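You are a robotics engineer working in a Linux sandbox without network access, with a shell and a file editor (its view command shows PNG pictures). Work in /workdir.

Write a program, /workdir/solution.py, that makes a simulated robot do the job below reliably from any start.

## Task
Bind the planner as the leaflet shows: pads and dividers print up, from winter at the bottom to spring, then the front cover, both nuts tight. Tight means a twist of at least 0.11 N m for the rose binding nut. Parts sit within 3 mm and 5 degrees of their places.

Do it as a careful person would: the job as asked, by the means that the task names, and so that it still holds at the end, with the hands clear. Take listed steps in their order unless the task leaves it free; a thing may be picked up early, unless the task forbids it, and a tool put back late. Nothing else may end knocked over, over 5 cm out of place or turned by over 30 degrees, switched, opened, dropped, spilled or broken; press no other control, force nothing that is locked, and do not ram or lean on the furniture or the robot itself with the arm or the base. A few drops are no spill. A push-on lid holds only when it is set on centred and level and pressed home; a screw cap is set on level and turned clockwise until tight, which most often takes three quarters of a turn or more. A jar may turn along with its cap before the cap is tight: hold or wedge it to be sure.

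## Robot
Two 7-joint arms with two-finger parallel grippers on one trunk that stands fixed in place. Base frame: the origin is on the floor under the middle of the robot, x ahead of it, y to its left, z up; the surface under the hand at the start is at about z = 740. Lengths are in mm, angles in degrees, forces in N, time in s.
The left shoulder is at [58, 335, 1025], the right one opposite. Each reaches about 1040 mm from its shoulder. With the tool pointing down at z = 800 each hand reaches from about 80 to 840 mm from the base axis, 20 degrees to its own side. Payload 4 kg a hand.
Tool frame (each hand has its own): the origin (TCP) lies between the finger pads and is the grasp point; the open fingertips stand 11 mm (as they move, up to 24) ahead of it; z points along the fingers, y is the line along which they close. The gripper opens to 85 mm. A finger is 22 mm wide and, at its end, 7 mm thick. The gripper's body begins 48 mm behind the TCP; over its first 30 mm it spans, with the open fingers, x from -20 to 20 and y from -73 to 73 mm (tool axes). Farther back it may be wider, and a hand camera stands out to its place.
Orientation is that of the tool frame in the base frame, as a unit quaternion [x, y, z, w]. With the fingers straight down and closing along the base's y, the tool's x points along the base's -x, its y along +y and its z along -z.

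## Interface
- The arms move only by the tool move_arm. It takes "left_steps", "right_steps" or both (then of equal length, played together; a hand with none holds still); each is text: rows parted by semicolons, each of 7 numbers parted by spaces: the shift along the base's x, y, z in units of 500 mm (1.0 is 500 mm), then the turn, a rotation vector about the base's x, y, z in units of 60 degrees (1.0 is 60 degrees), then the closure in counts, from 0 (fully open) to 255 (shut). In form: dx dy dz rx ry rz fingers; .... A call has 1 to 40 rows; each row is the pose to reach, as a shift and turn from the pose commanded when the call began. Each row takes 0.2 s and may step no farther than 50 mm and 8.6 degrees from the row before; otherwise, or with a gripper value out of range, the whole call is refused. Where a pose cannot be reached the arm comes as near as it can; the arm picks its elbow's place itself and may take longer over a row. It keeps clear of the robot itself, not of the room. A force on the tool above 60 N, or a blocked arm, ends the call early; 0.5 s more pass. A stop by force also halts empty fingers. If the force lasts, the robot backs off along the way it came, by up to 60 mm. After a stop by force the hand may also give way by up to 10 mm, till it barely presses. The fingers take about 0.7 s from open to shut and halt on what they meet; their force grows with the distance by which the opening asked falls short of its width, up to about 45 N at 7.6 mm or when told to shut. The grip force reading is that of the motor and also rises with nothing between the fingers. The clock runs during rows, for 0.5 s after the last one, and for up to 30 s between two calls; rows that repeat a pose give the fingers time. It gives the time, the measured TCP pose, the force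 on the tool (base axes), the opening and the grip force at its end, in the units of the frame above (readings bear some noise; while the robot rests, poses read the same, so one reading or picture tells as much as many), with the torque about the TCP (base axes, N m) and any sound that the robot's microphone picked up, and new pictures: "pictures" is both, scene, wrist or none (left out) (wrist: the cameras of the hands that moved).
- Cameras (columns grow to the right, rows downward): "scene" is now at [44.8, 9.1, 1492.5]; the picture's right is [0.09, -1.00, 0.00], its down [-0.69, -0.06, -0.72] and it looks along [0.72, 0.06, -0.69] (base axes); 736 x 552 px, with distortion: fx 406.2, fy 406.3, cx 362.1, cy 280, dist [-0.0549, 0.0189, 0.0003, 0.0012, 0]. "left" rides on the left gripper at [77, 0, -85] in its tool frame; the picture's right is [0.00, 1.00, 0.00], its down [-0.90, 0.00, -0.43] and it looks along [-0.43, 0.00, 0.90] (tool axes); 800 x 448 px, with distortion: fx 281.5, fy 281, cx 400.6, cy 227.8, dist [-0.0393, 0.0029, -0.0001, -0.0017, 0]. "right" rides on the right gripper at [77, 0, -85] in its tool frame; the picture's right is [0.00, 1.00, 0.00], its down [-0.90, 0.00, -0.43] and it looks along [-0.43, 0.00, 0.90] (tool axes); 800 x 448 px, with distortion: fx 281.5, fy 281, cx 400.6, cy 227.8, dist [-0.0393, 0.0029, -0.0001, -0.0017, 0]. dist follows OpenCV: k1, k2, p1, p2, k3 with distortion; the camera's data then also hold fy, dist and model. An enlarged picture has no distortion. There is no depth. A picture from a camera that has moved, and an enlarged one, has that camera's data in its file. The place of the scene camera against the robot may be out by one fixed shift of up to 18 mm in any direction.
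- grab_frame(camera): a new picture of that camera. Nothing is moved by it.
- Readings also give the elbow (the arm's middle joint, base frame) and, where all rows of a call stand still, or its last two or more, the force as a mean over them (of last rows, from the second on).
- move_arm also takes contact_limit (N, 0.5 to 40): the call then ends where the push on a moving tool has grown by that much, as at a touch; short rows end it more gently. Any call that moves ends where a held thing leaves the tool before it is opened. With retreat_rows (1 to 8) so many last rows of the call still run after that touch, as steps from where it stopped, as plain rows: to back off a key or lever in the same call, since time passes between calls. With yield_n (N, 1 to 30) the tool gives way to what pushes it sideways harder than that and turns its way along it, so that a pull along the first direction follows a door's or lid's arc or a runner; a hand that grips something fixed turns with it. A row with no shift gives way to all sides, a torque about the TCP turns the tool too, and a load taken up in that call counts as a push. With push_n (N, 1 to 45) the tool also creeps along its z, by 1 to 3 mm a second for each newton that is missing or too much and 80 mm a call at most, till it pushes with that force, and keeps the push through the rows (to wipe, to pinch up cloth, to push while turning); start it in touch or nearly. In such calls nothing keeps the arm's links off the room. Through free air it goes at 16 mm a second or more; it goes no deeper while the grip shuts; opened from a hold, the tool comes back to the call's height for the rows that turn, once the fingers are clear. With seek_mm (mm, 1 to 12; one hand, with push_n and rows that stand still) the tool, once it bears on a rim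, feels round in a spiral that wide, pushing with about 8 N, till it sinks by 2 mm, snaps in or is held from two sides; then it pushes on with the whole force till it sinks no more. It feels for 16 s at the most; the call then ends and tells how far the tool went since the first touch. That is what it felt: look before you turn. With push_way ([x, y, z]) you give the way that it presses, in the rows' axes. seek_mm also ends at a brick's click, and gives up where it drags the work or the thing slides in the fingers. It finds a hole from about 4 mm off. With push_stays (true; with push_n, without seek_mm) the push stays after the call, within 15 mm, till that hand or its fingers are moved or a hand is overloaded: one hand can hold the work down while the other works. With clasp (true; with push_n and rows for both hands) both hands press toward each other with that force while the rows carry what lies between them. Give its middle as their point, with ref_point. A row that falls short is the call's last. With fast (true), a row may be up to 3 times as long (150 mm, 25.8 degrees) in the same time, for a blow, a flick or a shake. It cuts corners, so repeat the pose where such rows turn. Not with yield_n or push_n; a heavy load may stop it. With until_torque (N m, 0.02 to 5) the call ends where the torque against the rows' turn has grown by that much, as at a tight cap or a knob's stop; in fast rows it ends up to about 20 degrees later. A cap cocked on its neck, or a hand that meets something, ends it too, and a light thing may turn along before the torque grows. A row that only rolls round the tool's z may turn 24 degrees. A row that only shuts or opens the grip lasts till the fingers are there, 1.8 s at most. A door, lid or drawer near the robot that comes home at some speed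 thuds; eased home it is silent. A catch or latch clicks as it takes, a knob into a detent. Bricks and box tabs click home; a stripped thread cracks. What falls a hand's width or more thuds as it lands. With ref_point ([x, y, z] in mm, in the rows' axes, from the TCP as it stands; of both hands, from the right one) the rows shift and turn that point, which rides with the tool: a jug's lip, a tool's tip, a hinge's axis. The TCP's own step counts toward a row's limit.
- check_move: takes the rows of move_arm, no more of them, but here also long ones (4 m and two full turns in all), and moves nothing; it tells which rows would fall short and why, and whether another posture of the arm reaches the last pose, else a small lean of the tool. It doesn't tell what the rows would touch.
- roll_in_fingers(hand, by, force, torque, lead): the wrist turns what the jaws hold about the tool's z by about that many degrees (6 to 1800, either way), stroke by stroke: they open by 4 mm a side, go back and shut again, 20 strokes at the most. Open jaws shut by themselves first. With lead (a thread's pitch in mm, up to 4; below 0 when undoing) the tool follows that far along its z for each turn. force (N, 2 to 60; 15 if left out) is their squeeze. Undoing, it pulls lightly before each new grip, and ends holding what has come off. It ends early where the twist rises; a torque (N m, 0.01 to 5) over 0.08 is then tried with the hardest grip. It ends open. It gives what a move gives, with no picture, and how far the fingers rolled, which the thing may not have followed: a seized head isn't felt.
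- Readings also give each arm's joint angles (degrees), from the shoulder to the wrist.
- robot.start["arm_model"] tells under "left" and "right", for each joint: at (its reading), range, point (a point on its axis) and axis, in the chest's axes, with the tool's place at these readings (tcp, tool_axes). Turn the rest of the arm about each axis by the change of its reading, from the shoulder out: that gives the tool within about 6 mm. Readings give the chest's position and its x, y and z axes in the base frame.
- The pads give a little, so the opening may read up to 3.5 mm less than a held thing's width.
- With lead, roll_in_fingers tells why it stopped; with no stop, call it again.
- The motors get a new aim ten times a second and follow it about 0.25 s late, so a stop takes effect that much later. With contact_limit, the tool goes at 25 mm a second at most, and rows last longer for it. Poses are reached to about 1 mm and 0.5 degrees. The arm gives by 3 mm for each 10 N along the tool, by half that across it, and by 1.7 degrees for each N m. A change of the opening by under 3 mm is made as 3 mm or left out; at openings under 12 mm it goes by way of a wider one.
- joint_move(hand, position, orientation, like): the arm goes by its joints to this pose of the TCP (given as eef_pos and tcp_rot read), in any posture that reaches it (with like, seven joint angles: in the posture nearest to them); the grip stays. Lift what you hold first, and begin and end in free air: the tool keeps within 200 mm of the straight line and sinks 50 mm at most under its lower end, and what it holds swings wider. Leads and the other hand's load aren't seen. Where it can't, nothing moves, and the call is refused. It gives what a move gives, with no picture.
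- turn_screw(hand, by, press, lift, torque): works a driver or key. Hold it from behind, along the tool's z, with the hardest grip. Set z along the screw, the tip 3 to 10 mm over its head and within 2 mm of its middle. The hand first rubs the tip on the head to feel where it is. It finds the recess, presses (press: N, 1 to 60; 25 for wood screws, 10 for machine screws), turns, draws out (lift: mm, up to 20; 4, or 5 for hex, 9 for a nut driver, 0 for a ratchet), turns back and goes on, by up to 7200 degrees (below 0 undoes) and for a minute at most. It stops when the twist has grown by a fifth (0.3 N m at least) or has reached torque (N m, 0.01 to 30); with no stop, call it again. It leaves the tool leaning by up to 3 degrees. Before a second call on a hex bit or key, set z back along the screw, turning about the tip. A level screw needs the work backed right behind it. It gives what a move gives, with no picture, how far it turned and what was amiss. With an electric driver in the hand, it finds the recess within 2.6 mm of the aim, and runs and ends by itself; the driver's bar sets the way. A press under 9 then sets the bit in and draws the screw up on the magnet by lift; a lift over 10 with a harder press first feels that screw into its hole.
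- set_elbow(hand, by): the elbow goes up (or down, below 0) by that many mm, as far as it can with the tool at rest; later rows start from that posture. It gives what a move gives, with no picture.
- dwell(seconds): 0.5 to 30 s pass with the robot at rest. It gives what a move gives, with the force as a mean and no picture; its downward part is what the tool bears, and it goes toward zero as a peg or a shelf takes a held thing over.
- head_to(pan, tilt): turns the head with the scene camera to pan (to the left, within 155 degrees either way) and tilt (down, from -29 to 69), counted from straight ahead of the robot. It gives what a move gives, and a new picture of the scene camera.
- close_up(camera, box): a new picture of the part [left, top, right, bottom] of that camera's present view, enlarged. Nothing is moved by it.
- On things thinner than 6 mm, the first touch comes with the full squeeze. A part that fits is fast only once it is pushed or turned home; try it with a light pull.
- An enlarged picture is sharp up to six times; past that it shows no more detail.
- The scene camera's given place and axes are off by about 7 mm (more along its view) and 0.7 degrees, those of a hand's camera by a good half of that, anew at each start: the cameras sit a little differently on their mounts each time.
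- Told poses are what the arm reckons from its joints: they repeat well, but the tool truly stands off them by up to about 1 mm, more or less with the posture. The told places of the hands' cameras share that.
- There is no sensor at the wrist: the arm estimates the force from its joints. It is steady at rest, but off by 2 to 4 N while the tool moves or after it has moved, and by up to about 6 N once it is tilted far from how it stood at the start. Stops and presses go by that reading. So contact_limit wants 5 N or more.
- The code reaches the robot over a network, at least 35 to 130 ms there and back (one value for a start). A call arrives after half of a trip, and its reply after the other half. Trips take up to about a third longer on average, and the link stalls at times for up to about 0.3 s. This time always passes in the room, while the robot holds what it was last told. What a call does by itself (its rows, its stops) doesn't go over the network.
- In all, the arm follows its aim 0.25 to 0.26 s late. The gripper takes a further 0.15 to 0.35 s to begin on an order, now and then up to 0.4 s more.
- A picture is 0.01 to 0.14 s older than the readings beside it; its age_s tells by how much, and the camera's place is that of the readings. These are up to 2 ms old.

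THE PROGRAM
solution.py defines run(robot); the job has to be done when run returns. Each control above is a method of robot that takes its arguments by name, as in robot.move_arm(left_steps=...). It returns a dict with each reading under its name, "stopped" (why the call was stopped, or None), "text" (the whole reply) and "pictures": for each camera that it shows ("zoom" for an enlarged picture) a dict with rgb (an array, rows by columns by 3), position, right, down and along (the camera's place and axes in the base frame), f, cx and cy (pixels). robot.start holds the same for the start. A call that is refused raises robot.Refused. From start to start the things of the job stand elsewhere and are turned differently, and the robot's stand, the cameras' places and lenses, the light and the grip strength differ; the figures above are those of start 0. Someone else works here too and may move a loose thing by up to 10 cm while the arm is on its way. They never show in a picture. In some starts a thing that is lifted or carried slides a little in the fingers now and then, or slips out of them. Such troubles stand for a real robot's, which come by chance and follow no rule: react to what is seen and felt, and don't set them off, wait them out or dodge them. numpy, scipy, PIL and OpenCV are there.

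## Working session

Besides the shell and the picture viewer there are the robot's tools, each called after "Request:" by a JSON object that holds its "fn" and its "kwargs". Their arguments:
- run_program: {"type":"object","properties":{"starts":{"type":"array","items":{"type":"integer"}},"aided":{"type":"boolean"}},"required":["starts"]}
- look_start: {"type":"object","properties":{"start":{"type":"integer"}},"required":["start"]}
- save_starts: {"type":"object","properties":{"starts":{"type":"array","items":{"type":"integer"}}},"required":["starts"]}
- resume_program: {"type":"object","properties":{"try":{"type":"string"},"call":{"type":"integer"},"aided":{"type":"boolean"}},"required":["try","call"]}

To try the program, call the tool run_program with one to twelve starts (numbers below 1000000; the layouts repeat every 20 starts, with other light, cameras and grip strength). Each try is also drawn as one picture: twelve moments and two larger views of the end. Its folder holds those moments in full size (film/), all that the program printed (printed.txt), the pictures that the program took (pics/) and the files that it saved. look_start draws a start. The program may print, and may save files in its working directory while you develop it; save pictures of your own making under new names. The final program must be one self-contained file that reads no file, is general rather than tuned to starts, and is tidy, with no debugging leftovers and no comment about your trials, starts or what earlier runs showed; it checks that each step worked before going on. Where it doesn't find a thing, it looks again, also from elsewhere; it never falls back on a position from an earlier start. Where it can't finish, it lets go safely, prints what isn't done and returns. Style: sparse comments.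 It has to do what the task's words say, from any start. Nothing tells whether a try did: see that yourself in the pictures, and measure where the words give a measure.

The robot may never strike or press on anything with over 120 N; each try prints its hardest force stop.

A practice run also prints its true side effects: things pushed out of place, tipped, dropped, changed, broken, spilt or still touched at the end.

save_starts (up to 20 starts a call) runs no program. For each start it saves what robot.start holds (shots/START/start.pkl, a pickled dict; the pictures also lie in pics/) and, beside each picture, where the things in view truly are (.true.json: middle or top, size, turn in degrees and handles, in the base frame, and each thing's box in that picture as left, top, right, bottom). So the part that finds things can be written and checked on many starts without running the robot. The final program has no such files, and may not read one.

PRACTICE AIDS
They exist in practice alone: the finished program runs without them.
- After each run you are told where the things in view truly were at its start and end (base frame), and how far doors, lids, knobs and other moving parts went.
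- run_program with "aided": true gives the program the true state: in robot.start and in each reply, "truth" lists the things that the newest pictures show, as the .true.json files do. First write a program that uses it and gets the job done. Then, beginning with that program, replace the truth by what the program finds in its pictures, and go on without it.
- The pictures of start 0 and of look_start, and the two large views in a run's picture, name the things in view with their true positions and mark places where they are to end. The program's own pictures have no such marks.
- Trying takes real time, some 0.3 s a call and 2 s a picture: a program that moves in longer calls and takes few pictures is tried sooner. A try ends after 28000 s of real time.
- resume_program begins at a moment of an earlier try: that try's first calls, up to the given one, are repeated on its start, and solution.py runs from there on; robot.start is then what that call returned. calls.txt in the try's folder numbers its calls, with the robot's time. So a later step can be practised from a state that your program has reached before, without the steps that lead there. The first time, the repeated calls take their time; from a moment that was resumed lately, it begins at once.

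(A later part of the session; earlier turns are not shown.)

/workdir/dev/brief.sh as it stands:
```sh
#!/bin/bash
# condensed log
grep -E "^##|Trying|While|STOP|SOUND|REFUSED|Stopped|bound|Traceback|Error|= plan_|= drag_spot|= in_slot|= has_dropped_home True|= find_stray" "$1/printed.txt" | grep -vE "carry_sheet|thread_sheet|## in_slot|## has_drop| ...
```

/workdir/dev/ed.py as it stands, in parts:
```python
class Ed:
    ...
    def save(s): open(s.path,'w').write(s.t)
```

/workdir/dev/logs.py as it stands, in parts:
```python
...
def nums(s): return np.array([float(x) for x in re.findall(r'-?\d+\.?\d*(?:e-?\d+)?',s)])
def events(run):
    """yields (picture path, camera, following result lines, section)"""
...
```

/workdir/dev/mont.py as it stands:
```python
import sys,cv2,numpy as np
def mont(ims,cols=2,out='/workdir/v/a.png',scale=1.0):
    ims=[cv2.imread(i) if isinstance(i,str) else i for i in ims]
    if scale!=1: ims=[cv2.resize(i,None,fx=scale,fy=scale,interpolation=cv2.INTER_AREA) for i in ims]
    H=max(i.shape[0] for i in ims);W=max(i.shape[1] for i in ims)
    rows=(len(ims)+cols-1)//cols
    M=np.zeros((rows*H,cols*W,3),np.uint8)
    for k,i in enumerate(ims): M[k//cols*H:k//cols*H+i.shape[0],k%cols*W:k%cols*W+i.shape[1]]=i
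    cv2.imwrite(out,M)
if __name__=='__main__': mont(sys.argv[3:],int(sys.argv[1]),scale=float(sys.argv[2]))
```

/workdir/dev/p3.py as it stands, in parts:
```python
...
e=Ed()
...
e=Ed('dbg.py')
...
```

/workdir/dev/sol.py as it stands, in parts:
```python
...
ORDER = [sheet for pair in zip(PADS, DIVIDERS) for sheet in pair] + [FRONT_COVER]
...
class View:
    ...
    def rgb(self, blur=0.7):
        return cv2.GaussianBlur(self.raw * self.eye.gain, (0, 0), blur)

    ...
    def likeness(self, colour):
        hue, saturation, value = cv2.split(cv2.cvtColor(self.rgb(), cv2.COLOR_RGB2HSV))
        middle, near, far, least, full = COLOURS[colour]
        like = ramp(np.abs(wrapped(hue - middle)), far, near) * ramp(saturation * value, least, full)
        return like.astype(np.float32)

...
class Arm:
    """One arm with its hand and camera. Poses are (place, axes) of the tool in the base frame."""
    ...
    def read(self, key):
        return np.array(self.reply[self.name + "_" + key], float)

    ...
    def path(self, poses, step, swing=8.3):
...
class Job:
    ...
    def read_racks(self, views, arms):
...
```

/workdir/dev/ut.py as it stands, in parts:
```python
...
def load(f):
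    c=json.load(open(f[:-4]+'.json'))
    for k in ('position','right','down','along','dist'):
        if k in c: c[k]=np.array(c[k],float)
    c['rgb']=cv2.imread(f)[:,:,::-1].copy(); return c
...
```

```bash
cd /workdir; for s in 4 10; do echo "=========== $s"; dev/brief.sh runs/020_start$s 220; done
```

```text
=========== 4
## survey ()
## bind (winter pad)
## bind (winter divider)
## DROP winter divider row 6 at [624.6 104.63 993.3 ]
Trying again: dropped on purpose
## bind (winter divider)
 = in_slot False
 = find_stray (0.62, [578.33 46.2 751.7 ], [[-1. -0.09 0.01] [ 0.08 -0.99 -0.14] [ 0.02 -0.14 0.99]])
## located t=143 [578.32 46.33 750.71] tilt 8 yaw 175 nuts [([569.5, -69. , 740. ])] TRUTH [([575.0, 37.0, 750.0], 175.0, 171), ([559.0, 70.0, 746.0], -97.0, 0), ([567.0, -71.0, 746.0], -143.0, 0)]
 = plan_face_grip right at [494.98 11.65 746.62] z [0.77 0.64 0.08] y [-0.01 0.14 -0.99] open 34 dip 0
## hand_over (winter divider, right, ([ -2.36 -0.44 115.99], [[-0.71 -0.71 0. ] [ 0. -0. 1. ] [-0.71 0.71 0.01]]))
## hand_over (winter divider, left, ([41.5 0. 78. ], [[0. 1. 0.] [0. 0. 1.] [1. 0. 0.]]))
## bind (autumn pad)
## bind (autumn divider)
## DROP autumn divider row 3 at [642.62 91.02 994.1 ]
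Trying again: dropped on purpose
## bind (autumn divider)
 = in_slot False
 = find_stray (0.67, [645.06 17.05 766.03], [[ 0.95 -0.02 -0.32] [ 0.03 1. 0.02] [ 0.32 -0.03 0.95]])
## located t=382 [645.36 17.03 765.14] tilt 19 yaw 2 nuts [([569.5, -70.5, 740. ]), ([560.5, 72. , 740. ])] TRUTH [([641.0, 9.0, 766.0], -178.0, 161), ([559.0, 70.0, 746.0], -97.0, 0), ([567.0, -71.0, 746.0], -143.0, 0)]
 = plan_drag [-11.65 -43.47 0. ]
 = drag_spot [692.61 60.71 780.11]
 = find_stray (0.77, [628.14 -23.89 763.95], [[ 0.98 -0. -0.17] [ 0. 1. 0.02] [ 0.17 -0.02 0.98]])
## located t=425 [628.32 -23.91 762.98] tilt 10 yaw 0 nuts [([560.5, 70.5, 740. ])] TRUTH [([626.0, -31.0, 765.0], -180.0, 171), ([559.0, 70.0, 746.0], -97.0, 0), ([567.0, -71.0, 746.0], -143.0, 0)]
 = plan_drag [-35. 60.62 0. ]
 = drag_spot [603.83 -21.36 758.6 ]
 = find_stray (0.69, [600.85 28.89 740.12], [[ 1. 0.04 -0.01] [-0.04 1. 0.02] [ 0.01 -0.02 1. ]])
## located t=472 [600.85 28.89 741. ] tilt 0 yaw 178 nuts [([572.5, -82.5, 740. ]), ([559. , 94.5, 740. ])] TRUTH [([602.0, 20.0, 741.0], 178.0, 180), ([557.0, 92.0, 746.0], -107.0, 0), ([572.0, -83.0, 746.0], -178.0, 0)
## bind (autumn pad)
 = in_slot False
 = find_stray (0.54, [768.27 19.3 789.56], [[-0.02 -1. -0.03] [ 1. -0.02 0.01] [-0.01 -0.03 1. ]])
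## located t=500 [768.34 19.28 787.06] tilt 2 yaw 91 nuts [([574. , -82.5, 740. ]), ([559. , 94.5, 740. ])] TRUTH [([766.0, 19.0, 787.0], -89.0, 0), ([557.0, 92.0, 746.0], -107.0, 0), ([572.0, -83.0, 746.0], -178.0, 0)]
 = has_dropped_home True
## bind (autumn divider)
 = in_slot False
 = find_stray (0.70, [600.9 28.83 740.57], [[-1. -0.03 -0. ] [ 0.03 -1. 0.02] [-0. 0.02 1. ]])
## located t=535 [600.9 28.83 741. ] tilt 0 yaw 178 nuts [([572.5, -82.5, 740. ]), ([559. , 94.5, 740. ])] TRUTH [([602.0, 20.0, 741.0], 178.0, 180), ([557.0, 92.0, 746.0], -107.0, 0), ([572.0, -83.0, 746.0], -178.0, 0)]
 = plan_drag [-57.65 0. 0. ]
 = drag_spot [612.9 28.83 741. ]
 = find_stray (0.59, [542.64 29.38 740.41], [[-1. -0.03 0. ] [ 0.03 -1. 0.01] [ 0. 0.01 1. ]])
## located t=580 [542.64 29.38 741. ] tilt 0 yaw 178 nuts [([572.5, -82.5, 740. ]), ([559. , 94.5, 740. ])] TRUTH [([542.0, 21.0, 741.0], 178.0, 180), ([557.0, 93.0, 746.0], -107.0, 0), ([572.0, -83.0, 746.0], -178.0, 0)
 = plan_face_grip right at [481.09 -19.21 741. ] z [0.73 0.68 0. ] y [ 0. 0. -1.] open 34 dip 0
## hand_over (autumn divider, right, ([-22.67 0.15 107.45], [[-0.71 -0.71 0. ] [ 0. 0.01 1. ] [-0.71 0.71 -0. ]]))
## hand_over (autumn divider, left, ([41.5 0. 78. ], [[0. 1. 0.] [0. 0. 1.] [1. 0. 0.]]))
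## bind (summer pad)
## bind (summer divider)
## DROP summer divider over the posts (np.float64(-2.3), np.float64(0.3), 8)
Trying again: dropped on purpose
## bind (summer divider)
 = in_slot False
 = find_stray (0.77, [670.79 26.86 774.2 ], [[ 0.06 -0.87 -0.49] [ 1. 0.04 0.04] [-0.01 -0.49 0.87]])
## located t=837 [671.22 26.82 773.44] tilt 29 yaw 87 nuts [([572.5, -82.5, 740. ]), ([559., 93., 740.])] TRUTH [([662.0, 26.0, 771.0], -94.0, 30), ([557.0, 93.0, 746.0], -107.0, 0), ([572.0, -83.0, 746.0], -178.0, 0)]
 = plan_drag [-67.61 -18.12 0. ]
 = drag_spot [693.24 88.76 782.82]
 = find_stray (0.88, [621.74 12.66 740.54], [[ 0. -1. -0.02] [ 1. 0. 0.01] [-0.01 -0.02 1. ]])
## located t=879 [621.74 12.66 741. ] tilt 0 yaw 90 nuts [([574., -81., 740.]), ([559., 93., 740.])] TRUTH [([613.0, 11.0, 741.0], -90.0, 0), ([557.0, 93.0, 746.0], -107.0, 0), ([572.0, -83.0, 746.0], -178.0, 0)]
## bind (summer pad)
 = in_slot False
 = find_stray (0.58, [765.85 21.3 796.2 ], [[ 0.01 -1. -0.02] [ 1. 0.01 0.02] [-0.02 -0.02 1. ]])
## located t=908 [765.89 21.25 793.7 ] tilt 1 yaw 89 nuts [([574. , -82.5, 740. ]), ([559., 93., 740.])] TRUTH [([765.0, 19.0, 794.0], -90.0, 0), ([557.0, 93.0, 746.0], -107.0, 0), ([572.0, -83.0, 746.0], -178.0, 0)]
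 = has_dropped_home True
## bind (summer divider)
 = in_slot False
 = find_stray (0.87, [621.79 12.36 740.38], [[-0. -1. 0.01] [ 1. -0. 0.01] [-0.01 0.01 1. ]])
## located t=944 [621.79 12.36 741. ] tilt 0 yaw 90 nuts [([572.5, -82.5, 740. ]), ([559., 93., 740.])] TRUTH [([613.0, 11.0, 741.0], -90.0, 0), ([557.0, 93.0, 746.0], -107.0, 0), ([572.0, -83.0, 746.0], -178.0, 0)]
 = plan_drag [ 0. 45. 0.]
 = drag_spot [633.79 12.36 741. ]
 = find_stray (0.87, [623.95 54.47 740.52], [[ 0.01 -1. 0. ] [ 1. 0.01 0.01] [-0.01 0. 1. ]])
## located t=985 [623.95 54.47 741. ] tilt 0 yaw 90 nuts [([572.5, -82.5, 740. ]), ([559., 96., 740.])] TRUTH [([615.0, 53.0, 741.0], -90.0, 0), ([556.0, 96.0, 746.0], -106.0, 0), ([572.0, -83.0, 746.0], -178.0, 0)]
 = plan_drag [ -0. -45. 0.]
 = drag_spot [635.95 54.47 741. ]
 = find_stray (0.89, [626.42 11.14 740.51], [[ 0. -1. 0. ] [ 1. 0. 0.01] [-0.01 0. 1. ]])
## located t=1028 [626.42 11.14 741. ] tilt 0 yaw 90 nuts [([574., -81., 740.]), ([559., 96., 740.])] TRUTH [([618.0, 10.0, 741.0], -90.0, 0), ([556.0, 96.0, 746.0], -106.0, 0), ([572.0, -83.0, 746.0], -178.0, 0)]
 = plan_drag [-83.17 0. 0. ]
 = drag_spot [638.42 11.14 741. ]
 = find_stray (0.69, [546.13 11.25 740.76], [[ 0.01 -1. 0. ] [ 1. 0.01 0.01] [-0.01 0. 1. ]])
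## located t=1072 [546.13 11.25 741. ] tilt 0 yaw 89 nuts [([572.5, -81. , 740. ]), ([557.5, 97.5, 740. ])] TRUTH [([538.0, 10.0, 741.0], -90.0, 0), ([556.0, 96.0, 746.0], -107.0, 0), ([572.0, -83.0, 746.0], -178.0, 0)]
 = plan_face_grip right at [495.05 -48.26 741. ] z [0.71 0.7 0. ] y [ 0. 0. -1.] open 34 dip 0
## hand_over (summer divider, right, ([ 21.73 0. 107.4 ], [[ 0.71 0.71 0. ] [ 0. 0. -1. ] [-0.71 0.71 0. ]]))
## hand_over (summer divider, left, ([41.5 0. 78. ], [[0. 1. 0.] [0. 0. 1.] [1. 0. 0.]]))
## bind (spring pad)
## DROP spring pad over the posts (np.float64(6.9), np.float64(-4.8), 10)
Trying again: dropped on purpose
## bind (spring pad)
 = in_slot False
 = find_stray (0.83, [764.12 19.74 812.78], [[ 0.1 -0.98 -0.2 ] [ 1. 0.1 0.01] [ 0.01 -0.2 0.98]])
## located t=1274 [764.6 19.7 810.37] tilt 11 yaw 84 nuts [([572.5, -82.5, 740. ]), ([557.5, 97.5, 740. ])] TRUTH [([763.0, 19.0, 811.0], -95.0, 11), ([556.0, 96.0, 746.0], -107.0, 0), ([572.0, -83.0, 746.0], -178.0, 0)]
 = plan_drag [-43.35 1.23 -0. ]
 = drag_spot [782.46 20.94 813.92]
 = find_stray (0.85, [724.71 19.3 802.68], [[ 0.2 -0.98 -0. ] [ 0.98 0.2 -0. ] [ 0. -0. 1. ]])
## located t=1317 [724.71 19.3 800.18] tilt 0 yaw 79 nuts [([572.5, -82.5, 740. ]), ([557.5, 97.5, 740. ])] TRUTH [([724.0, 19.0, 801.0], -101.0, 0), ([556.0, 96.0, 746.0], -107.0, 0), ([572.0, -83.0, 746.0], -178.0, 0)]
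 = plan_face_grip left at [673.89 29.53 828.09] z [ 0.95 -0.19 -0.26] y [ 0.25 -0.05 0.97] open 70 dip 15
## bind (spring divider)
## DROP spring divider over the posts (np.float64(2.3), np.float64(-1.4), 15)
Trying again: dropped on purpose
## bind (spring divider)
 = in_slot False
Stopped: test time is up
=========== 10
## survey ()
## bind (winter pad)
## DROP winter pad row 5 at [665.1 -96.88 994.6 ]
 SOUND heard: thud
Trying again: dropped on purpose
## bind (winter pad)
 = in_slot False
 = find_stray (0.95, [681.14 -42.36 766.19], [[-0.73 -0.63 -0.26] [ 0.66 -0.75 -0.01] [-0.19 -0.17 0.97]])
## located t=96 [681.77 -42.35 763.86] tilt 15 yaw 138 nuts [([ 674.5, -129. , 740. ]), ([697., 21., 740.])] TRUTH [([682.0, -43.0, 765.0], -42.0, 165), ([696.0, 19.0, 746.0], -104.0, 0), ([675.0, -128.0, 746.0], -30.0, 
 = plan_drag [-35. 60.62 0. ]
 = drag_spot [741.03 -67.85 779.6 ]
 = find_stray (0.78, [650.56 10.07 751.79], [[-0.79 -0.61 -0.1 ] [ 0.61 -0.78 -0.12] [-0. -0.16 0.99]])
## located t=142 [650.81 10.38 749.35] tilt 9 yaw 142 nuts [([ 674.5, -129. , 740. ])] TRUTH [([651.0, 10.0, 751.0], -37.0, 171), ([696.0, 24.0, 746.0], -103.0, 0), ([675.0, -128.0, 746.0], -30.0, 0)]
 = plan_drag [-11.65 -43.47 0. ]
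 = drag_spot [635.15 -8.69 745.35]
 = find_stray (0.81, [642.65 -30.61 743.5 ], [[-0.73 -0.68 -0.01] [ 0.68 -0.73 -0.01] [-0. -0.01 1. ]])
## located t=187 [642.65 -30.61 742.5 ] tilt 0 yaw 137 nuts [([700., 27., 740.]), ([ 674.5, -129. , 740. ])] TRUTH [([644.0, -31.0, 742.0], -43.0, 180), ([700.0, 27.0, 746.0], -101.0, 0), ([675.0, -128.0, 746.0], -30.0, 
 = plan_drag [-51.95 51.95 0. ]
 = drag_spot [654.65 -30.61 742.5 ]
 = find_stray (0.66, [590.3 22.1 743.83], [[-0.74 -0.67 -0.01] [ 0.67 -0.74 -0. ] [-0.01 -0.01 1. ]])
## located t=231 [590.3 22.1 742.5] tilt 0 yaw 138 nuts [([700., 27., 740.]), ([ 674.5, -127.5, 740. ])] TRUTH [([591.0, 21.0, 742.0], -42.0, 180), ([700.0, 27.0, 746.0], -101.0, 0), ([675.0, -128.0, 746.0], -30.0, 0)]
 = plan_face_grip left at [532.42 74.39 742.5 ] z [ 0.74 -0.67 0. ] y [0. 0. 1.] open 34 dip 0
## hand_over (winter pad, left, ([-41.43 -0.57 78.28], [[-0. -1. 0.01] [ 0. -0.01 -1. ] [ 1. -0. 0. ]]))
## bind (winter divider)
## bind (autumn pad)
## DROP autumn pad over the posts (np.float64(-5.8), np.float64(5.6), 16)
Trying again: dropped on purpose
## bind (autumn pad)
 = in_slot False
 = find_stray (0.57, [797.26 26. 788.41], [[-0.02 -1. 0.01] [ 1. -0.02 0. ] [-0. 0.01 1. ]])
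## located t=451 [797.24 26. 785.91] tilt 0 yaw 91 nuts [([700., 27., 740.]), ([ 674.5, -129. , 740. ])] TRUTH [([798.0, 26.0, 787.0], -88.0, 0), ([700.0, 27.0, 746.0], -101.0, 0), ([675.0, -128.0, 746.0], -30.0, 0)]
 = plan_drag [-27.54 -6.91 -0. ]
 = drag_spot [815.23 26.4 785.78]
 = find_stray (0.57, [795.85 25.44 788.85], [[ 0.02 1. 0.02] [-1. 0.02 0. ] [ 0. -0.02 1. ]])
## located t=494 [795.81 25.44 786.35] tilt 1 yaw 91 nuts [([700., 27., 740.]), ([ 674.5, -129. , 740. ])] TRUTH [([797.0, 25.0, 787.0], -88.0, 0), ([700.0, 27.0, 746.0], -101.0, 0), ([675.0, -128.0, 746.0], -30.0, 0)]
 = plan_drag [-28.11 -6.34 -0. ]
 = drag_spot [813.81 25.81 786.06]
 = find_stray (0.59, [796.42 25.55 788.96], [[-0.03 -1. 0.01] [ 1. -0.03 0. ] [-0. 0.01 1. ]])
## located t=537 [796.41 25.54 786.46] tilt 0 yaw 92 nuts [([700., 27., 740.]), ([ 674.5, -129. , 740. ])] TRUTH [([798.0, 25.0, 787.0], -88.0, 0), ([700.0, 27.0, 746.0], -101.0, 0), ([675.0, -128.0, 746.0], -30.0, 0)]
 = plan_drag [-30.7 -6.44 -0. ]
 = drag_spot [784.79 13.17 786.56]
 = find_stray (0.60, [781.67 25.77 788.43], [[-0.14 -0.99 0. ] [ 0.99 -0.14 0. ] [ 0. 0. 1. ]])
## located t=580 [781.67 25.77 785.93] tilt 0 yaw 98 nuts [([700., 27., 740.]), ([ 674.5, -129. , 740. ])] TRUTH [([783.0, 26.0, 787.0], -81.0, 0), ([700.0, 27.0, 746.0], -101.0, 0), ([675.0, -128.0, 746.0], -30.0, 0)]
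 = plan_face_grip right at [721.91 77.76 814.09] z [ 0.96 0.14 -0.26] y [-0.26 -0.04 -0.96] open 70 dip 15
## hand_over (autumn pad, right, ([60.27 1.42 96.93], [[ 1. 0.01 0. ] [ 0. 0. -1. ] [-0.01 1. 0. ]]))
## hand_over (autumn pad, left, ([41.5 0. 78. ], [[0. 1. 0.] [0. 0. 1.] [1. 0. 0.]]))
## bind (autumn divider)
## DROP autumn divider row 2 at [701.82 120.69 993.1 ]
 SOUND heard: thud
Trying again: dropped on purpose
## bind (autumn divider)
 = in_slot False
 = find_stray (0.70, [678.53 69.68 766.34], [[-0.83 0.47 -0.3 ] [-0.49 -0.87 -0.03] [-0.27 0.12 0.95]])
## located t=748 [678.81 69.71 765.43] tilt 17 yaw 30 nuts [([ 674.5, -129. , 740. ])] TRUTH [([681.0, 64.0, 767.0], -150.0, 163), ([700.0, 27.0, 746.0], -101.0, 0), ([675.0, -128.0, 746.0], -30.0, 0)]
 = plan_drag [-35. -60.62 0. ]
 = drag_spot [702.52 72.4 772.89]
 = find_stray (0.69, [647.85 18.69 748.55], [[-0.89 0.44 -0.11] [-0.44 -0.9 0. ] [-0.09 0.05 0.99]])
## located t=794 [647.95 18.69 747.56] tilt 6 yaw 26 nuts [([ 674.5, -129. , 740. ])] TRUTH [([651.0, 13.0, 749.0], -154.0, 174), ([699.0, 26.0, 746.0], -100.0, 0), ([675.0, -128.0, 746.0], -30.0, 0)]
## bind (autumn pad)
 = in_slot False
 = find_stray (0.55, [814.97 17.74 790.19], [[ 0.02 -1. -0.03] [ 1. 0.02 0.01] [-0.01 -0.03 1. ]])
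## located t=820 [815.04 17.73 787.69] tilt 2 yaw 89 nuts [([ 674.5, -129. , 740. ])] TRUTH [([815.0, 19.0, 787.0], -90.0, 0), ([699.0, 26.0, 746.0], -100.0, 0), ([675.0, -128.0, 746.0], -30.0, 0)]
 = has_dropped_home True
## bind (autumn divider)
 = in_slot False
 = find_stray (0.70, [648.11 18.89 748.44], [[-0.9 0.43 -0.1 ] [-0.43 -0.9 0.01] [-0.09 0.05 1. ]])
## located t=853 [648.21 18.89 747.45] tilt 6 yaw 26 nuts [([ 674.5, -129. , 740. ])] TRUTH [([651.0, 13.0, 749.0], -154.0, 174), ([699.0, 26.0, 746.0], -100.0, 0), ([675.0, -128.0, 746.0], -30.0, 0)]
 = plan_drag [ 0. 70. 0.]
 = drag_spot [623.37 20.15 744.95]
 = find_stray (0.77, [647.65 90.58 747.93], [[ 0.75 -0.65 -0.1 ] [ 0.65 0.76 -0. ] [ 0.08 -0.06 1. ]])
## located t=898 [647.75 90.59 746.94] tilt 6 yaw 41 nuts [([ 674.5, -129. , 740. ])] TRUTH [([651.0, 86.0, 749.0], -139.0, 174), ([700.0, 102.0, 746.0], -86.0, 0), ([675.0, -128.0, 746.0], -30.0, 0)]
 = plan_drag [ -0. -95. 0.]
 = drag_spot [622.88 89.67 744.49]
 = find_stray (0.71, [649.1 -9.98 747.73], [[ 0.97 -0.2 -0.1 ] [ 0.2 0.98 0. ] [ 0.1 -0.02 0.99]])
## located t=947 [649.2 -9.98 746.74] tilt 6 yaw 12 nuts [([ 674.5, -129. , 740. ])] TRUTH [([650.0, -16.0, 749.0], -168.0, 174), ([708.0, -16.0, 746.0], -113.0, 0), ([675.0, -128.0, 746.0], -30.0, 0)]
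 = plan_drag [ 0. 95. 0.]
 = drag_spot [624.34 -9.09 744.23]
 = find_stray (0.79, [651.84 89.43 747.91], [[ 0.87 -0.48 -0.08] [ 0.48 0.88 -0.02] [ 0.08 -0.03 1. ]])
## located t=998 [651.92 89.45 746.91] tilt 5 yaw 29 nuts [([ 674.5, -129. , 740. ])] TRUTH [([654.0, 84.0, 749.0], -151.0, 175), ([714.0, 99.0, 746.0], -94.0, 0), ([675.0, -128.0, 746.0], -30.0, 0)]
 = plan_drag [ -0. -95. 0.]
 = drag_spot [627.44 84.83 744.83]
 = find_stray (0.71, [653.55 -7.32 747.34], [[-0.97 0.24 -0.08] [-0.24 -0.97 -0.02] [-0.08 0. 1. ]])
## located t=1047 [653.63 -7.31 746.35] tilt 5 yaw 14 nuts [([ 674.5, -129. , 740. ])] TRUTH [([655.0, -14.0, 748.0], -166.0, 175), ([726.0, 21.0, 746.0], -102.0, 0), ([675.0, -128.0, 746.0], -30.0, 0)]
 = plan_drag [-11.65 -43.47 0. ]
 = drag_spot [629.21 -12.23 744.27]
 = find_stray (0.77, [640.47 -51.42 746.92], [[-0.99 0.1 -0.08] [-0.1 -0.99 0.01] [-0.07 0.01 1. ]])
## located t=1090 [640.54 -51.43 745.92] tilt 4 yaw 6 nuts [([ 674.5, -129. , 740. ]), ([721. , -7.5, 740. ])] TRUTH [([642.0, -58.0, 747.0], -173.0, 175), ([721.0, -8.0, 746.0], -104.0, 0), ([675.0, -128.0, 746.0], -30.
 = plan_drag [ 0. 70. 0.]
 = drag_spot [615.73 -49.04 744.02]
 = find_stray (0.69, [642.95 22.14 740.96], [[-0.97 0.25 -0.01] [-0.25 -0.97 0.01] [-0.01 0.01 1. ]])
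## located t=1136 [642.95 22.14 741. ] tilt 0 yaw 14 nuts [([ 674.5, -129. , 740. ]), ([719.5, 76.5, 740. ])] TRUTH [([645.0, 15.0, 741.0], -165.0, 180), ([719.0, 76.0, 746.0], -97.0, 0), ([675.0, -128.0, 746.0], -30.0, 
 = plan_drag [-52.25 0. 0. ]
 = drag_spot [654.95 22.14 741. ]
 = find_stray (0.56, [590.24 23.24 740.77], [[-0.97 0.24 -0. ] [-0.24 -0.97 0.01] [-0. 0.01 1. ]])
## located t=1177 [590.24 23.24 741. ] tilt 0 yaw 14 nuts [([719.5, 75. , 740. ]), ([ 674.5, -129. , 740. ])] TRUTH [([594.0, 17.0, 741.0], -166.0, 180), ([719.0, 76.0, 746.0], -97.0, 0), ([675.0, -128.0, 746.0], -30.0, 
 = plan_face_grip left at [519.92 57.94 741. ] z [ 0.86 -0.52 0. ] y [0. 0. 1.] open 34 dip 0
## hand_over (autumn divider, left, ([35.87 0.17 49.52], [[-0.71 0.71 -0.01] [ 0. -0.01 -1. ] [-0.71 -0.71 0. ]]))
## bind (summer pad)
## bind (summer divider)
## DROP summer divider over the posts (np.float64(-0.9), np.float64(-1.0), 7)
Trying again: dropped on purpose
## bind (summer divider)
 = in_slot False
Stopped: test time is up
```

```bash
cd /workdir; python3 dev/mont.py 2 1.0 runs/020_start14/pics/{146_zoom,152_left,154_left,167_left,170_left,149_left}.png
```

```text
(no output)
```

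View /workdir/v/a.png

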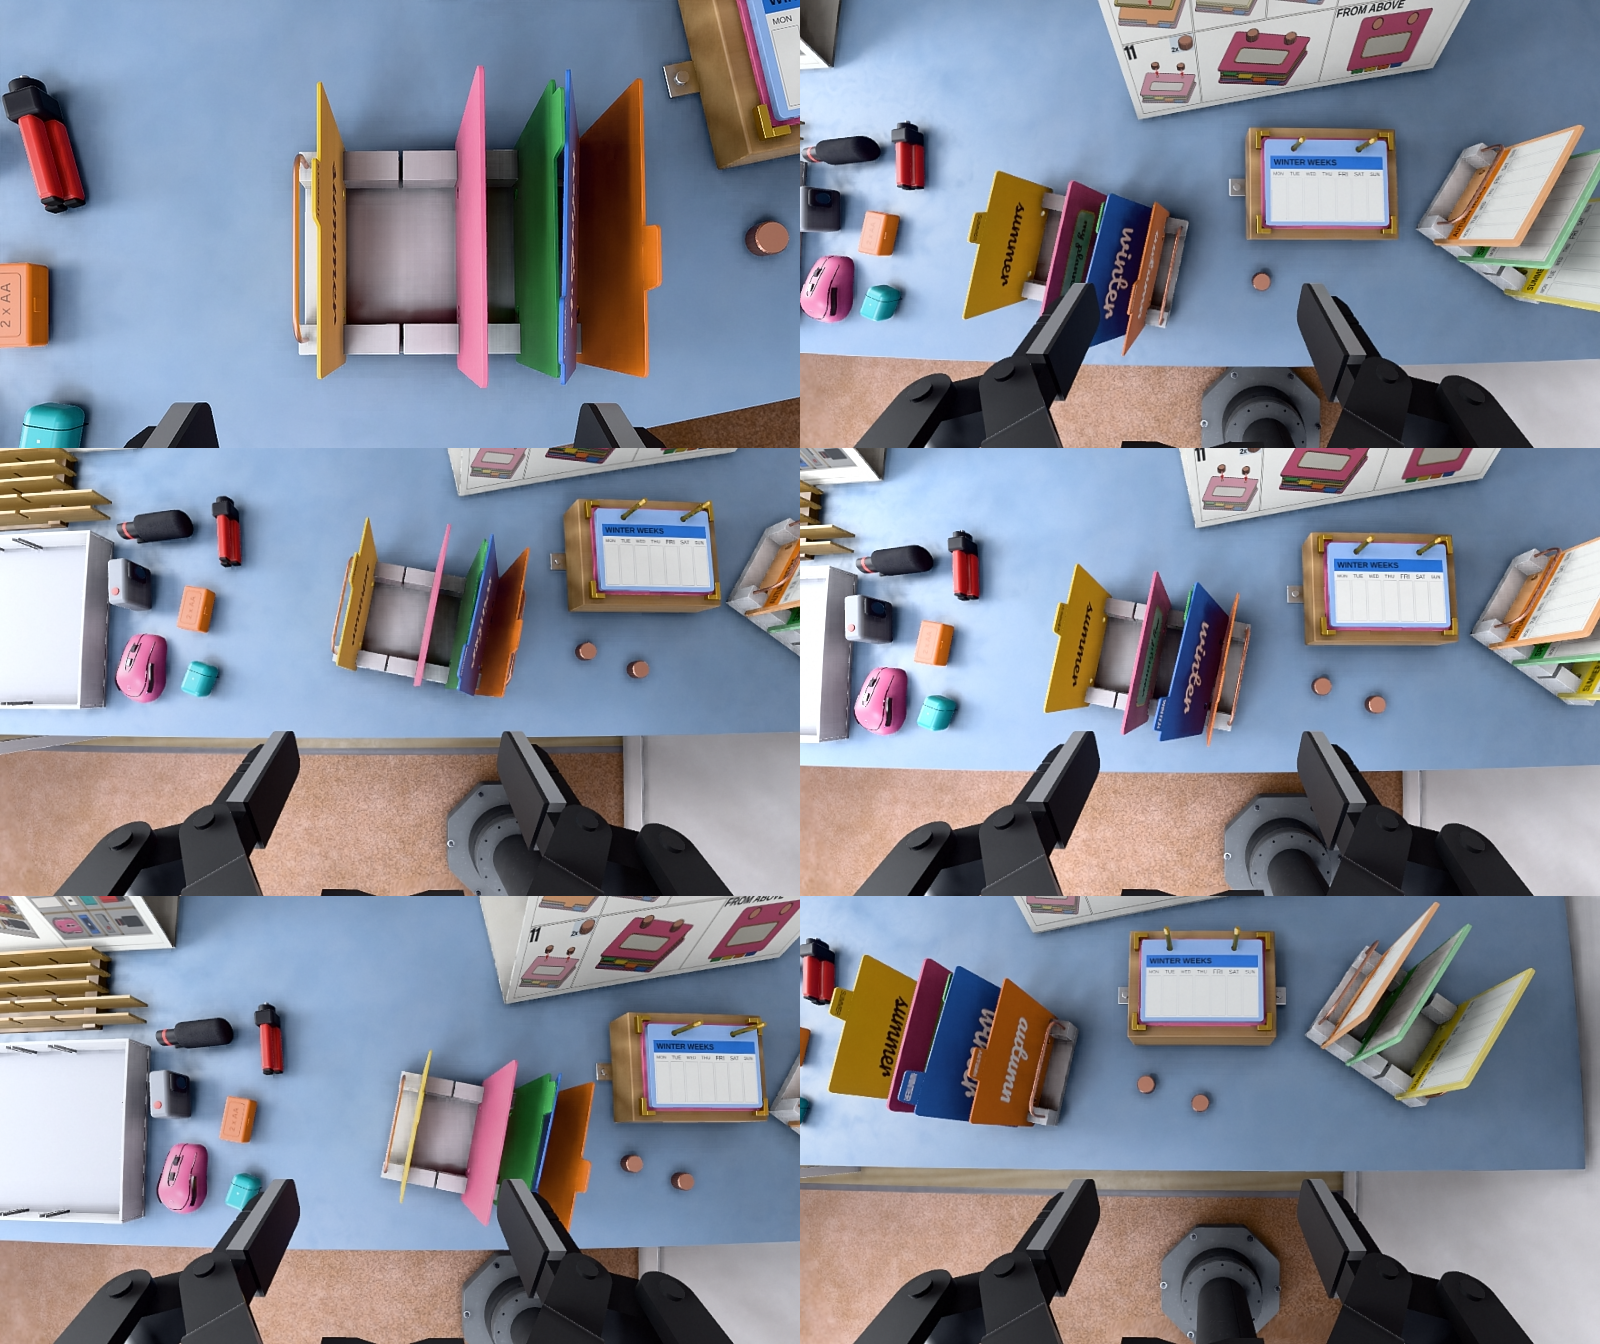

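```bash
cd /workdir; for s in 17 8 15; do echo "=========== $s"; dev/brief.sh runs/020_start$s 130 | grep -vE "find_stray|in_slot False|drag_spot|dropped on purpose|hand_over" | sed -E 's/ nuts .*TRUTH/ T/; s/np.float64//g'; done; sed -n 1344,1382p dev/sol.py
```

```text
=========== 17
## survey ()
## bind (winter pad)
## DROP winter pad row 6 at [643.64 -85.12 993.8 ]
 SOUND heard: thud
## bind (winter pad)
## located t=100 [ 619.09 -105.48 761.98] tilt 23 yaw 166 T [([619.0, -
 = plan_face_grip left at [ 536.48 -124.51 778.87] z [ 0.98 0.11 -0.15] y [-0.1 -0.38 -0.92] open 18 dip 0
## bind (winter divider)
## bind (autumn pad)
## DROP autumn pad over the posts ((-0.1), (-0.3), 7)
## bind (autumn pad)
## located t=306 [765.41 18.71 785.82] tilt 2 yaw 90 T [([764.0, 19.0, 
 = has_dropped_home True
## bind (autumn divider)
## DROP autumn divider row 3 at [675.47 167.94 994.9 ]
 SOUND heard: thud
## bind (autumn divider)
## located t=355 [641.83 129.3 764.6 ] tilt 20 yaw 5 T [([641.0, 123.0, 767.0], -174.0, 161), (
 = plan_drag [-47.5 -82.27 0. ]
## located t=404 [617.66 83.69 747.04] tilt 7 yaw 175 T [([615.0, 78.0, 749.0], 175.0, 174), ([
## bind (autumn pad)
## located t=432 [765.83 16.92 786.19] tilt 1 yaw 91 T [([765.0, 18.0, 787.0], -89.0, 0), ([671
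 = has_dropped_home True
## bind (autumn divider)
## located t=468 [617.41 83.69 746.39] tilt 7 yaw 175 T [([615.0, 78.0, 749.0], 175.0, 174), ([
 = plan_drag [-24.59 91.76 0. ]
## located t=519 [595.09 175.78 741. ] tilt 0 yaw 5 T [([598.0, 165.0, 
 = plan_drag [-53.57 -92.79 0. ]
## located t=565 [542.05 84.63 741. ] tilt 0 yaw 4 T [([542.0, 78.0, 74
 = plan_face_grip right at [485.38 30.42 741. ] z [0.66 0.75 0. ] y [ 0. 0. -1.] open 34 dip 0
## bind (summer pad)
## DROP summer pad row 4 at [ 656.63 -170.44 993.2 ]
 SOUND heard: thud
## bind (summer pad)
## located t=754 [608.73 -99.26 748.41] tilt 5 yaw 164 T [([608.0, -99.0, 751.0], -16.0, 175), (
 = plan_drag [ 0. 120. 0.]
## located t=808 [610.71 15.38 742.5 ] tilt 0 yaw 170 T [([610.0, 16.0,
 = plan_drag [-70. 0. 0.]
## located t=852 [542.95 14.3 742.5 ] tilt 0 yaw 3 T [([543.0, 15.0, 74
 = plan_face_grip left at [480.27 61.44 742.5 ] z [ 0.74 -0.67 0. ] y [0. 0. 1.] open 34 dip 0
## bind (summer divider)
## bind (spring pad)
## DROP spring pad over the posts ((0.9), (-5.3), 10)
## bind (spring pad)
## located t=1118 [740.66 13.36 800.09] tilt 1 yaw 84 T [([740.0, 14.0,
 = plan_drag [-20.15 6.14 -0. ]
## located t=1159 [733.68 13.45 800.56] tilt 1 yaw 84 T [([734.0, 14.0,
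 = plan_face_grip left at [675.65 -40.29 829.05] z [ 0.96 -0.11 -0.25] y [ 0.25 -0.01 0.97] open 70 dip 15
## bind (spring divider)
## DROP spring divider row 5 at [655.28 150.81 994.3 ]
 SOUND heard: thud
## bind (spring divider)
Stopped: test time is up
=========== 8
## survey ()
## bind (winter pad)
## bind (winter divider)
## DROP winter divider over the posts ((-3.9), (3.6), 12)
## bind (winter divider)
## located t=164 [733.42 -30.74 782.54] tilt 2 yaw 97 T [([727.0, -31.0, 78
 = plan_face_grip right at [670.59 22.67 808.6 ] z [ 0.97 0.11 -0.23] y [-0.23 -0.04 -0.97] open 78 dip 15
## bind (autumn pad)
## DROP autumn pad over the posts ((2.2), (-1.0), 8)
## bind (autumn pad)
## located t=351 [765.33 -31.55 785.58] tilt 1 yaw 91 T [([765.0, -31.0, 787.0
 = has_dropped_home True
## bind (autumn divider)
## DROP autumn divider over the posts ((1.9), (4.1), 9)
## bind (autumn divider)
## located t=419 [739.59 -31.22 791.12] tilt 5 yaw 90 T [([732.0, -31.0, 79
 = plan_drag [-19.72 0.92 -0. ]
## located t=462 [720.13 -30.32 789.48] tilt 1 yaw 89 T [([713.0, -30.0, 791.0], -90.0, 0), ([579.0
 = plan_face_grip right at [666.67 -29.12 810.2 ] z [ 0.98 -0.02 -0.19] y [-0.19 -0.02 -0.98] open 61 dip 11
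## bind (summer pad)
## bind (summer divider)
## DROP summer divider over the posts ((-0.8), (1.3), 12)
## bind (summer divider)
## located t=640 [724.82 -28.55 797.37] tilt 2 yaw 96 T [([718.0, -29.0, 798.0], -84.0, 0), ([579.0
 = plan_face_grip right at [673.04 -33.01 825.03] z [ 0.96 0.09 -0.25] y [-0.25 -0.05 -0.97] open 78 dip 15
## bind (spring pad)
## DROP spring pad row 3 at [ 637.71 -110.59 993. ]
## bind (spring pad)
## located t=754 [591.8 -71.23 742.5 ] tilt 0 yaw 41 T [([677.0, -219.0, 93
 = plan_drag [-49.94 28.83 0. ]
## located t=796 [545.36 -44.12 742.5 ] tilt 0 yaw 37 T [([545.0, -44.0, 74
 = plan_face_grip right at [483.4 -91.5 742.5] z [0.79 0.61 0. ] y [ 0. 0. -1.] open 34 dip 0
## bind (spring divider)
## bind (front cover)
## DROP front cover row 0 at [ 698.8 215.4 1001.4]
 SOUND heard: thud
## bind (front cover)
## located t=1006 [666.95 153.52 771.65] tilt 25 yaw 8 T [([666.0, 154.0, 7
 = plan_drag [-70. 0. 0.]
## located t=1048 [604.1 151.65 741.5 ] tilt 0 yaw 9 T [([604.0, 152.0, 741.0]
 = plan_drag [-62.23 -16.68 0. ]
## located t=1091 [541.03 135.35 741.5 ] tilt 0 yaw 8 T [([542.0, 135.0, 74
 = plan_face_grip right at [486.01 72.6 741.5 ] z [0.6 0.8 0. ] y [ 0. 0. -1.] open 34 dip 0
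## ALL DONE
=========== 15
## survey ()
## bind (winter pad)
## bind (winter divider)
## DROP winter divider over the posts ((-3.9), (3.6), 12)
## bind (winter divider)
## located t=165 [726.58 23.36 783.49] tilt 1 yaw 86 T [([722.0, 24.0, 784.
 = plan_face_grip left at [671. 27.32 811.33] z [ 0.97 -0.07 -0.24] y [ 0.24 -0.01 0.97] open 78 dip 15
120 t=211.1 move l p[607.4 20.2 923.3] e222 q[ 24 41 -9 72 8 55 -95] F[1. 0.2 0.8] w0.0 g30 STOP stopped in row 7 (left hand): the
Trying again: the left hand did not arrive (stopped in row 7 (left hand): the held thing left the tool; the commanded pose is now 
## bind (winter divider)
## located t=242 [573.48 42.17 753.85] tilt 13 yaw 47 T [([569.0, 47.0, 752.0], -132.0, 15), ([6
 = plan_face_grip right at [486.89 16.38 764.17] z [ 0.7 0.71 -0.04] y [ 0.09 -0.14 -0.99] open 79 dip 11
## bind (autumn pad)
## DROP autumn pad over the posts ((2.2), (-1.0), 8)
## bind (autumn pad)
## located t=419 [764.1 18.29 786.67] tilt 2 yaw 91 T [([764.0, 19.0, 787.0
 = has_dropped_home True
## bind (autumn divider)
## DROP autumn divider over the posts ((1.9), (4.1), 9)
## bind (autumn divider)
## located t=490 [747.21 22.68 791.19] tilt 1 yaw 90 T [([742.0, 23.0, 791.
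 = plan_drag [-28.02 -2.77 -0. ]
## located t=534 [721.42 19.01 789.88] tilt 1 yaw 91 T [([715.0, 19.0, 791.
 = plan_face_grip left at [669.99 18.67 818.54] z [ 0.96 0.01 -0.27] y [0.27 0.01 0.96] open 78 dip 15
## bind (summer pad)
## bind (summer divider)
## DROP summer divider over the posts ((-0.8), (1.3), 12)
## bind (summer divider)
## located t=713 [728.14 23.68 798.82] tilt 4 yaw 95 T [([721.0, 23.0, 798.
 = plan_face_grip right at [671.33 19.33 824. ] z [ 0.98 0.08 -0.2 ] y [-0.19 -0.04 -0.98] open 78 dip 15
## bind (spring pad)
## DROP spring pad row 3 at [ 656.33 -144.96 992.7 ]
 SOUND heard: thud
## bind (spring pad)
## located t=831 [ 680.35 -132.16 795.23] tilt 88 yaw 160 T [([680.0, -134.
 = plan_face_grip right at [ 679.67 -133.73 850.71] z [ 0.01 0.03 -1. ] y [-0.33 -0.94 -0.03] open 34 dip 0
## bind (spring divider)
## bind (front cover)
## DROP front cover row 0 at [ 693.74 294.18 1002.1 ]
 SOUND heard: thud
## bind (front cover)
## located t=1005 [716.69 242.73 789.39] tilt 23 yaw 36 T [([717.0, 243.0, 
 = plan_face_grip right at [679.1 163.18 814.53] z [ 0.53 0.82 -0.23] y [ 0.16 -0.36 -0.92] open 18 dip 0
## ALL DONE
        for way in map(heading, range(0, 360, 15)):
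            chance = 8 * min(stalls, 3) * self.rng.random()
            for length in ((goal - middle[0]) / min(way[0], -0.01), 45, 70, 95, 120):
                end = middle + length * way
                if not 4 + 20 * (stalls > 0) < length < 200 or end[0] < nearest - 2:
                    continue
                cost = self.drag_risk(middle + rim, normals, length * way) + chance
                cost += length / 40 + abs(end[1] - self.jig[1]) / 30 + (end[0] - goal) / 20 + 5 * (end[0] > goal + 1)
                cost += self.drag_risk(level(end) + lying, normals, (goal - end[0]) * X) / (3 if flat else 10)
                cost += max(0, 4 - clearance(level(end) + lying, self.obstacles()))
                if not flat:
                    cost -= min(length, 90) * (0.5 + 0.5 * way @ unit(level(axes[:, 2]) + 1e-6)) / 3
                if cost < best:
                    best, plan = cost, length * way
        if best > 90:
            raise Stuck("there is no way to slide the %s clear" % sheet.name)
        return plan

    def drag_spot(self, sheet, middle, axes, shift, stalls):
        """Where to press for the drag: over what bears the sheet, so that it neither tips nor wedges."""
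        if lies_flat(middle, axes):
            return middle + 12 * X
        face = plane(middle, axes[:, 0], axes[:, 1], sheet.length / 2 - 12, sheet.depth / 2 - 10, 3).reshape(-1, 3)
        if stalls % 3 == 2:
            return self.rng.choice(face[face[:, 0] > min(middle[0], self.edge + 20)])
        if self.on_stack(middle):
            aim = middle + np.clip(self.post(0)[0] - 22 - middle[0], 0, 18) * X
            return face[np.argmin(np.linalg.norm(level(face - aim), axis=1))]
        borne = face[distances(face - sheet.thick / 2 * Z, self.obstacles()) < 5]
        if not len(borne):
            downhill = unit(np.cross(axes[:, 2], np.cross(axes[:, 2], Z)) + 1e-9)
            return middle + downhill * (25 * (middle[0] > self.edge + 50) if axes[2, 2] > 0.96 else -25)
        along = (borne - middle) @ unit(shift) if axes[2, 2] > 0.98 else 3 * borne[:, 2]
        return borne[np.argmin(along + np.linalg.norm(np.cross(borne - middle, unit(shift)), axis=1) / 3)]

    def drag_sheet(self, sheet, middle, axes, stalls):
        """Slides the sheet under the shut fingertips; after drags that stalled, it tries other ways and spots."""
        shift = self.plan_drag(sheet, middle, axes, stalls)
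        spot = self.drag_spot(sheet, middle, axes, shift, stalls) + sheet.thick / 2 * Z
```

```bash
cd /workdir/dev; cat > t11.py <<'E'
import sys, re, pickle, types, numpy as np, sol, logs
from sol import *
np.set_printoptions(precision=2, suppress=True, linewidth=200)
def cases(run):
    eyes=logs.eyes(run); ev=logs.events(run); text=open(run+'/printed.txt').read()
    job=Job.__new__(Job)
    job.arms=[types.SimpleNamespace(name=n,side=s) for n,s in(('left',1),('right',-1))]
    class A: pass
    job.arms=[]
    for n,s in(('left',1),('right',-1)):
        a=Arm.__new__(Arm); a.name=n; a.side=s; job.arms.append(a)
    c=logs.nums([l for l in text.splitlines() if '= calibrate' in l][-1]); job.jig=c[:3]; job.jig_yaw=c[3]
    job.edge=logs.nums([l for l in text.splitlines() if '= find_table_edge' in l][-1])[0]
    views={a:[logs.load(e[0],eyes[e[1]]) for e in ev[:6] if e[1]==a.name] for a in job.arms}
    job.racks=job.read_racks(views,job.arms) or job.read_racks(views,job.arms[::-1])
    out=[]; k=-1; pics=[]; sheet=None
    for l in text.splitlines():
        m=re.match(r'## bind \((.*)\)',l)
        if m: sheet=[s for s in ORDER if s.name==m.group(1)][0]
        m=re.match(r'\s*\d+ pic (\w+) (\w+)',l)
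        if m and m.group(1) in('close_up','grab_frame'):
            k+=1
            pics=pics+[ev[k][:2]] if m.group(1)=='grab_frame' else []
        if l.startswith('## located') or 'is not on the table' in l:
            t=eval(l.split('TRUTH')[1]) if 'TRUTH' in l else []
            out.append(dict(run=run,sheet=sheet,pics=pics[-12:] if len(pics)>=12 else pics[-6:],truth=t[0] if t else None,eyes=eyes,job=job,line=l[:70])); pics=[]
    return out
if __name__=='__main__':
    allc=[]
    for run in sys.argv[2:]: allc+=cases(run)
    pickle.dump(allc,open(sys.argv[1],'wb'))
    for i,c in enumerate(allc): print(i,c['run'][-11:],c['sheet'].name,len(c['pics']),c['truth']) if c['sheet'].colour=='blue' or len(c['pics'])>6 else None
    print(len(allc))
E
python3 t11.py c20.pkl ../runs/020_start*; nproc
python3 - <<'E'
import sys; sys.path.insert(0,'/workdir/dev')
import os; os.chdir('/workdir/dev')
import pickle, logs, sol, cv2, numpy as np
from sol import *
from PIL import Image
C=pickle.load(open('c20.pkl','rb'))
rows=[]
sel=[(c,k) for c in C if c['sheet'].name=='winter divider' for k in ((1,7) if len(c['pics'])>6 else (0,))]
for c,k in sel[:5]:
    v=logs.load(c['pics'][k][0],c['eyes'][c['pics'][k][1]])
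    h,s,val=cv2.split(cv2.cvtColor(v.rgb(),cv2.COLOR_RGB2HSV))
    g=lambda m: np.dstack([m]*3)
    rows.append(np.hstack([v.rgb(),g(v.likeness('blue')),g(s)])[60:360])
Image.fromarray((np.clip(np.vstack(rows),0,1)*255).astype(np.uint8)).resize((1600,200*len(rows))).save('/workdir/v/a.png')
E
```

```text
0 020_start10 winter pad 6 ([682.0, -43.0, 765.0], -42.0, 165)
1 020_start10 winter pad 6 ([651.0, 10.0, 751.0], -37.0, 171)
2 020_start10 winter pad 6 ([644.0, -31.0, 742.0], -43.0, 180)
3 020_start10 winter pad 6 ([591.0, 21.0, 742.0], -42.0, 180)
19 020_start14 winter pad 6 ([718.0, 78.0, 782.0], -85.0, 1)
20 020_start14 winter divider 12 None
21 020_start15 winter divider 6 ([722.0, 24.0, 784.0], -93.0, 0)
22 020_start15 winter divider 6 ([569.0, 47.0, 752.0], -132.0, 15)
28 020_start15 front cover 12 ([717.0, 243.0, 791.0], -144.0, 156)
29 020_start17 winter pad 6 ([619.0, -105.0, 763.0], -14.0, 23)
42 /020_start4 winter divider 6 ([575.0, 37.0, 750.0], 175.0, 171)
58 /020_start8 winter divider 6 ([727.0, -31.0, 784.0], -83.0, 0)
68
2
```

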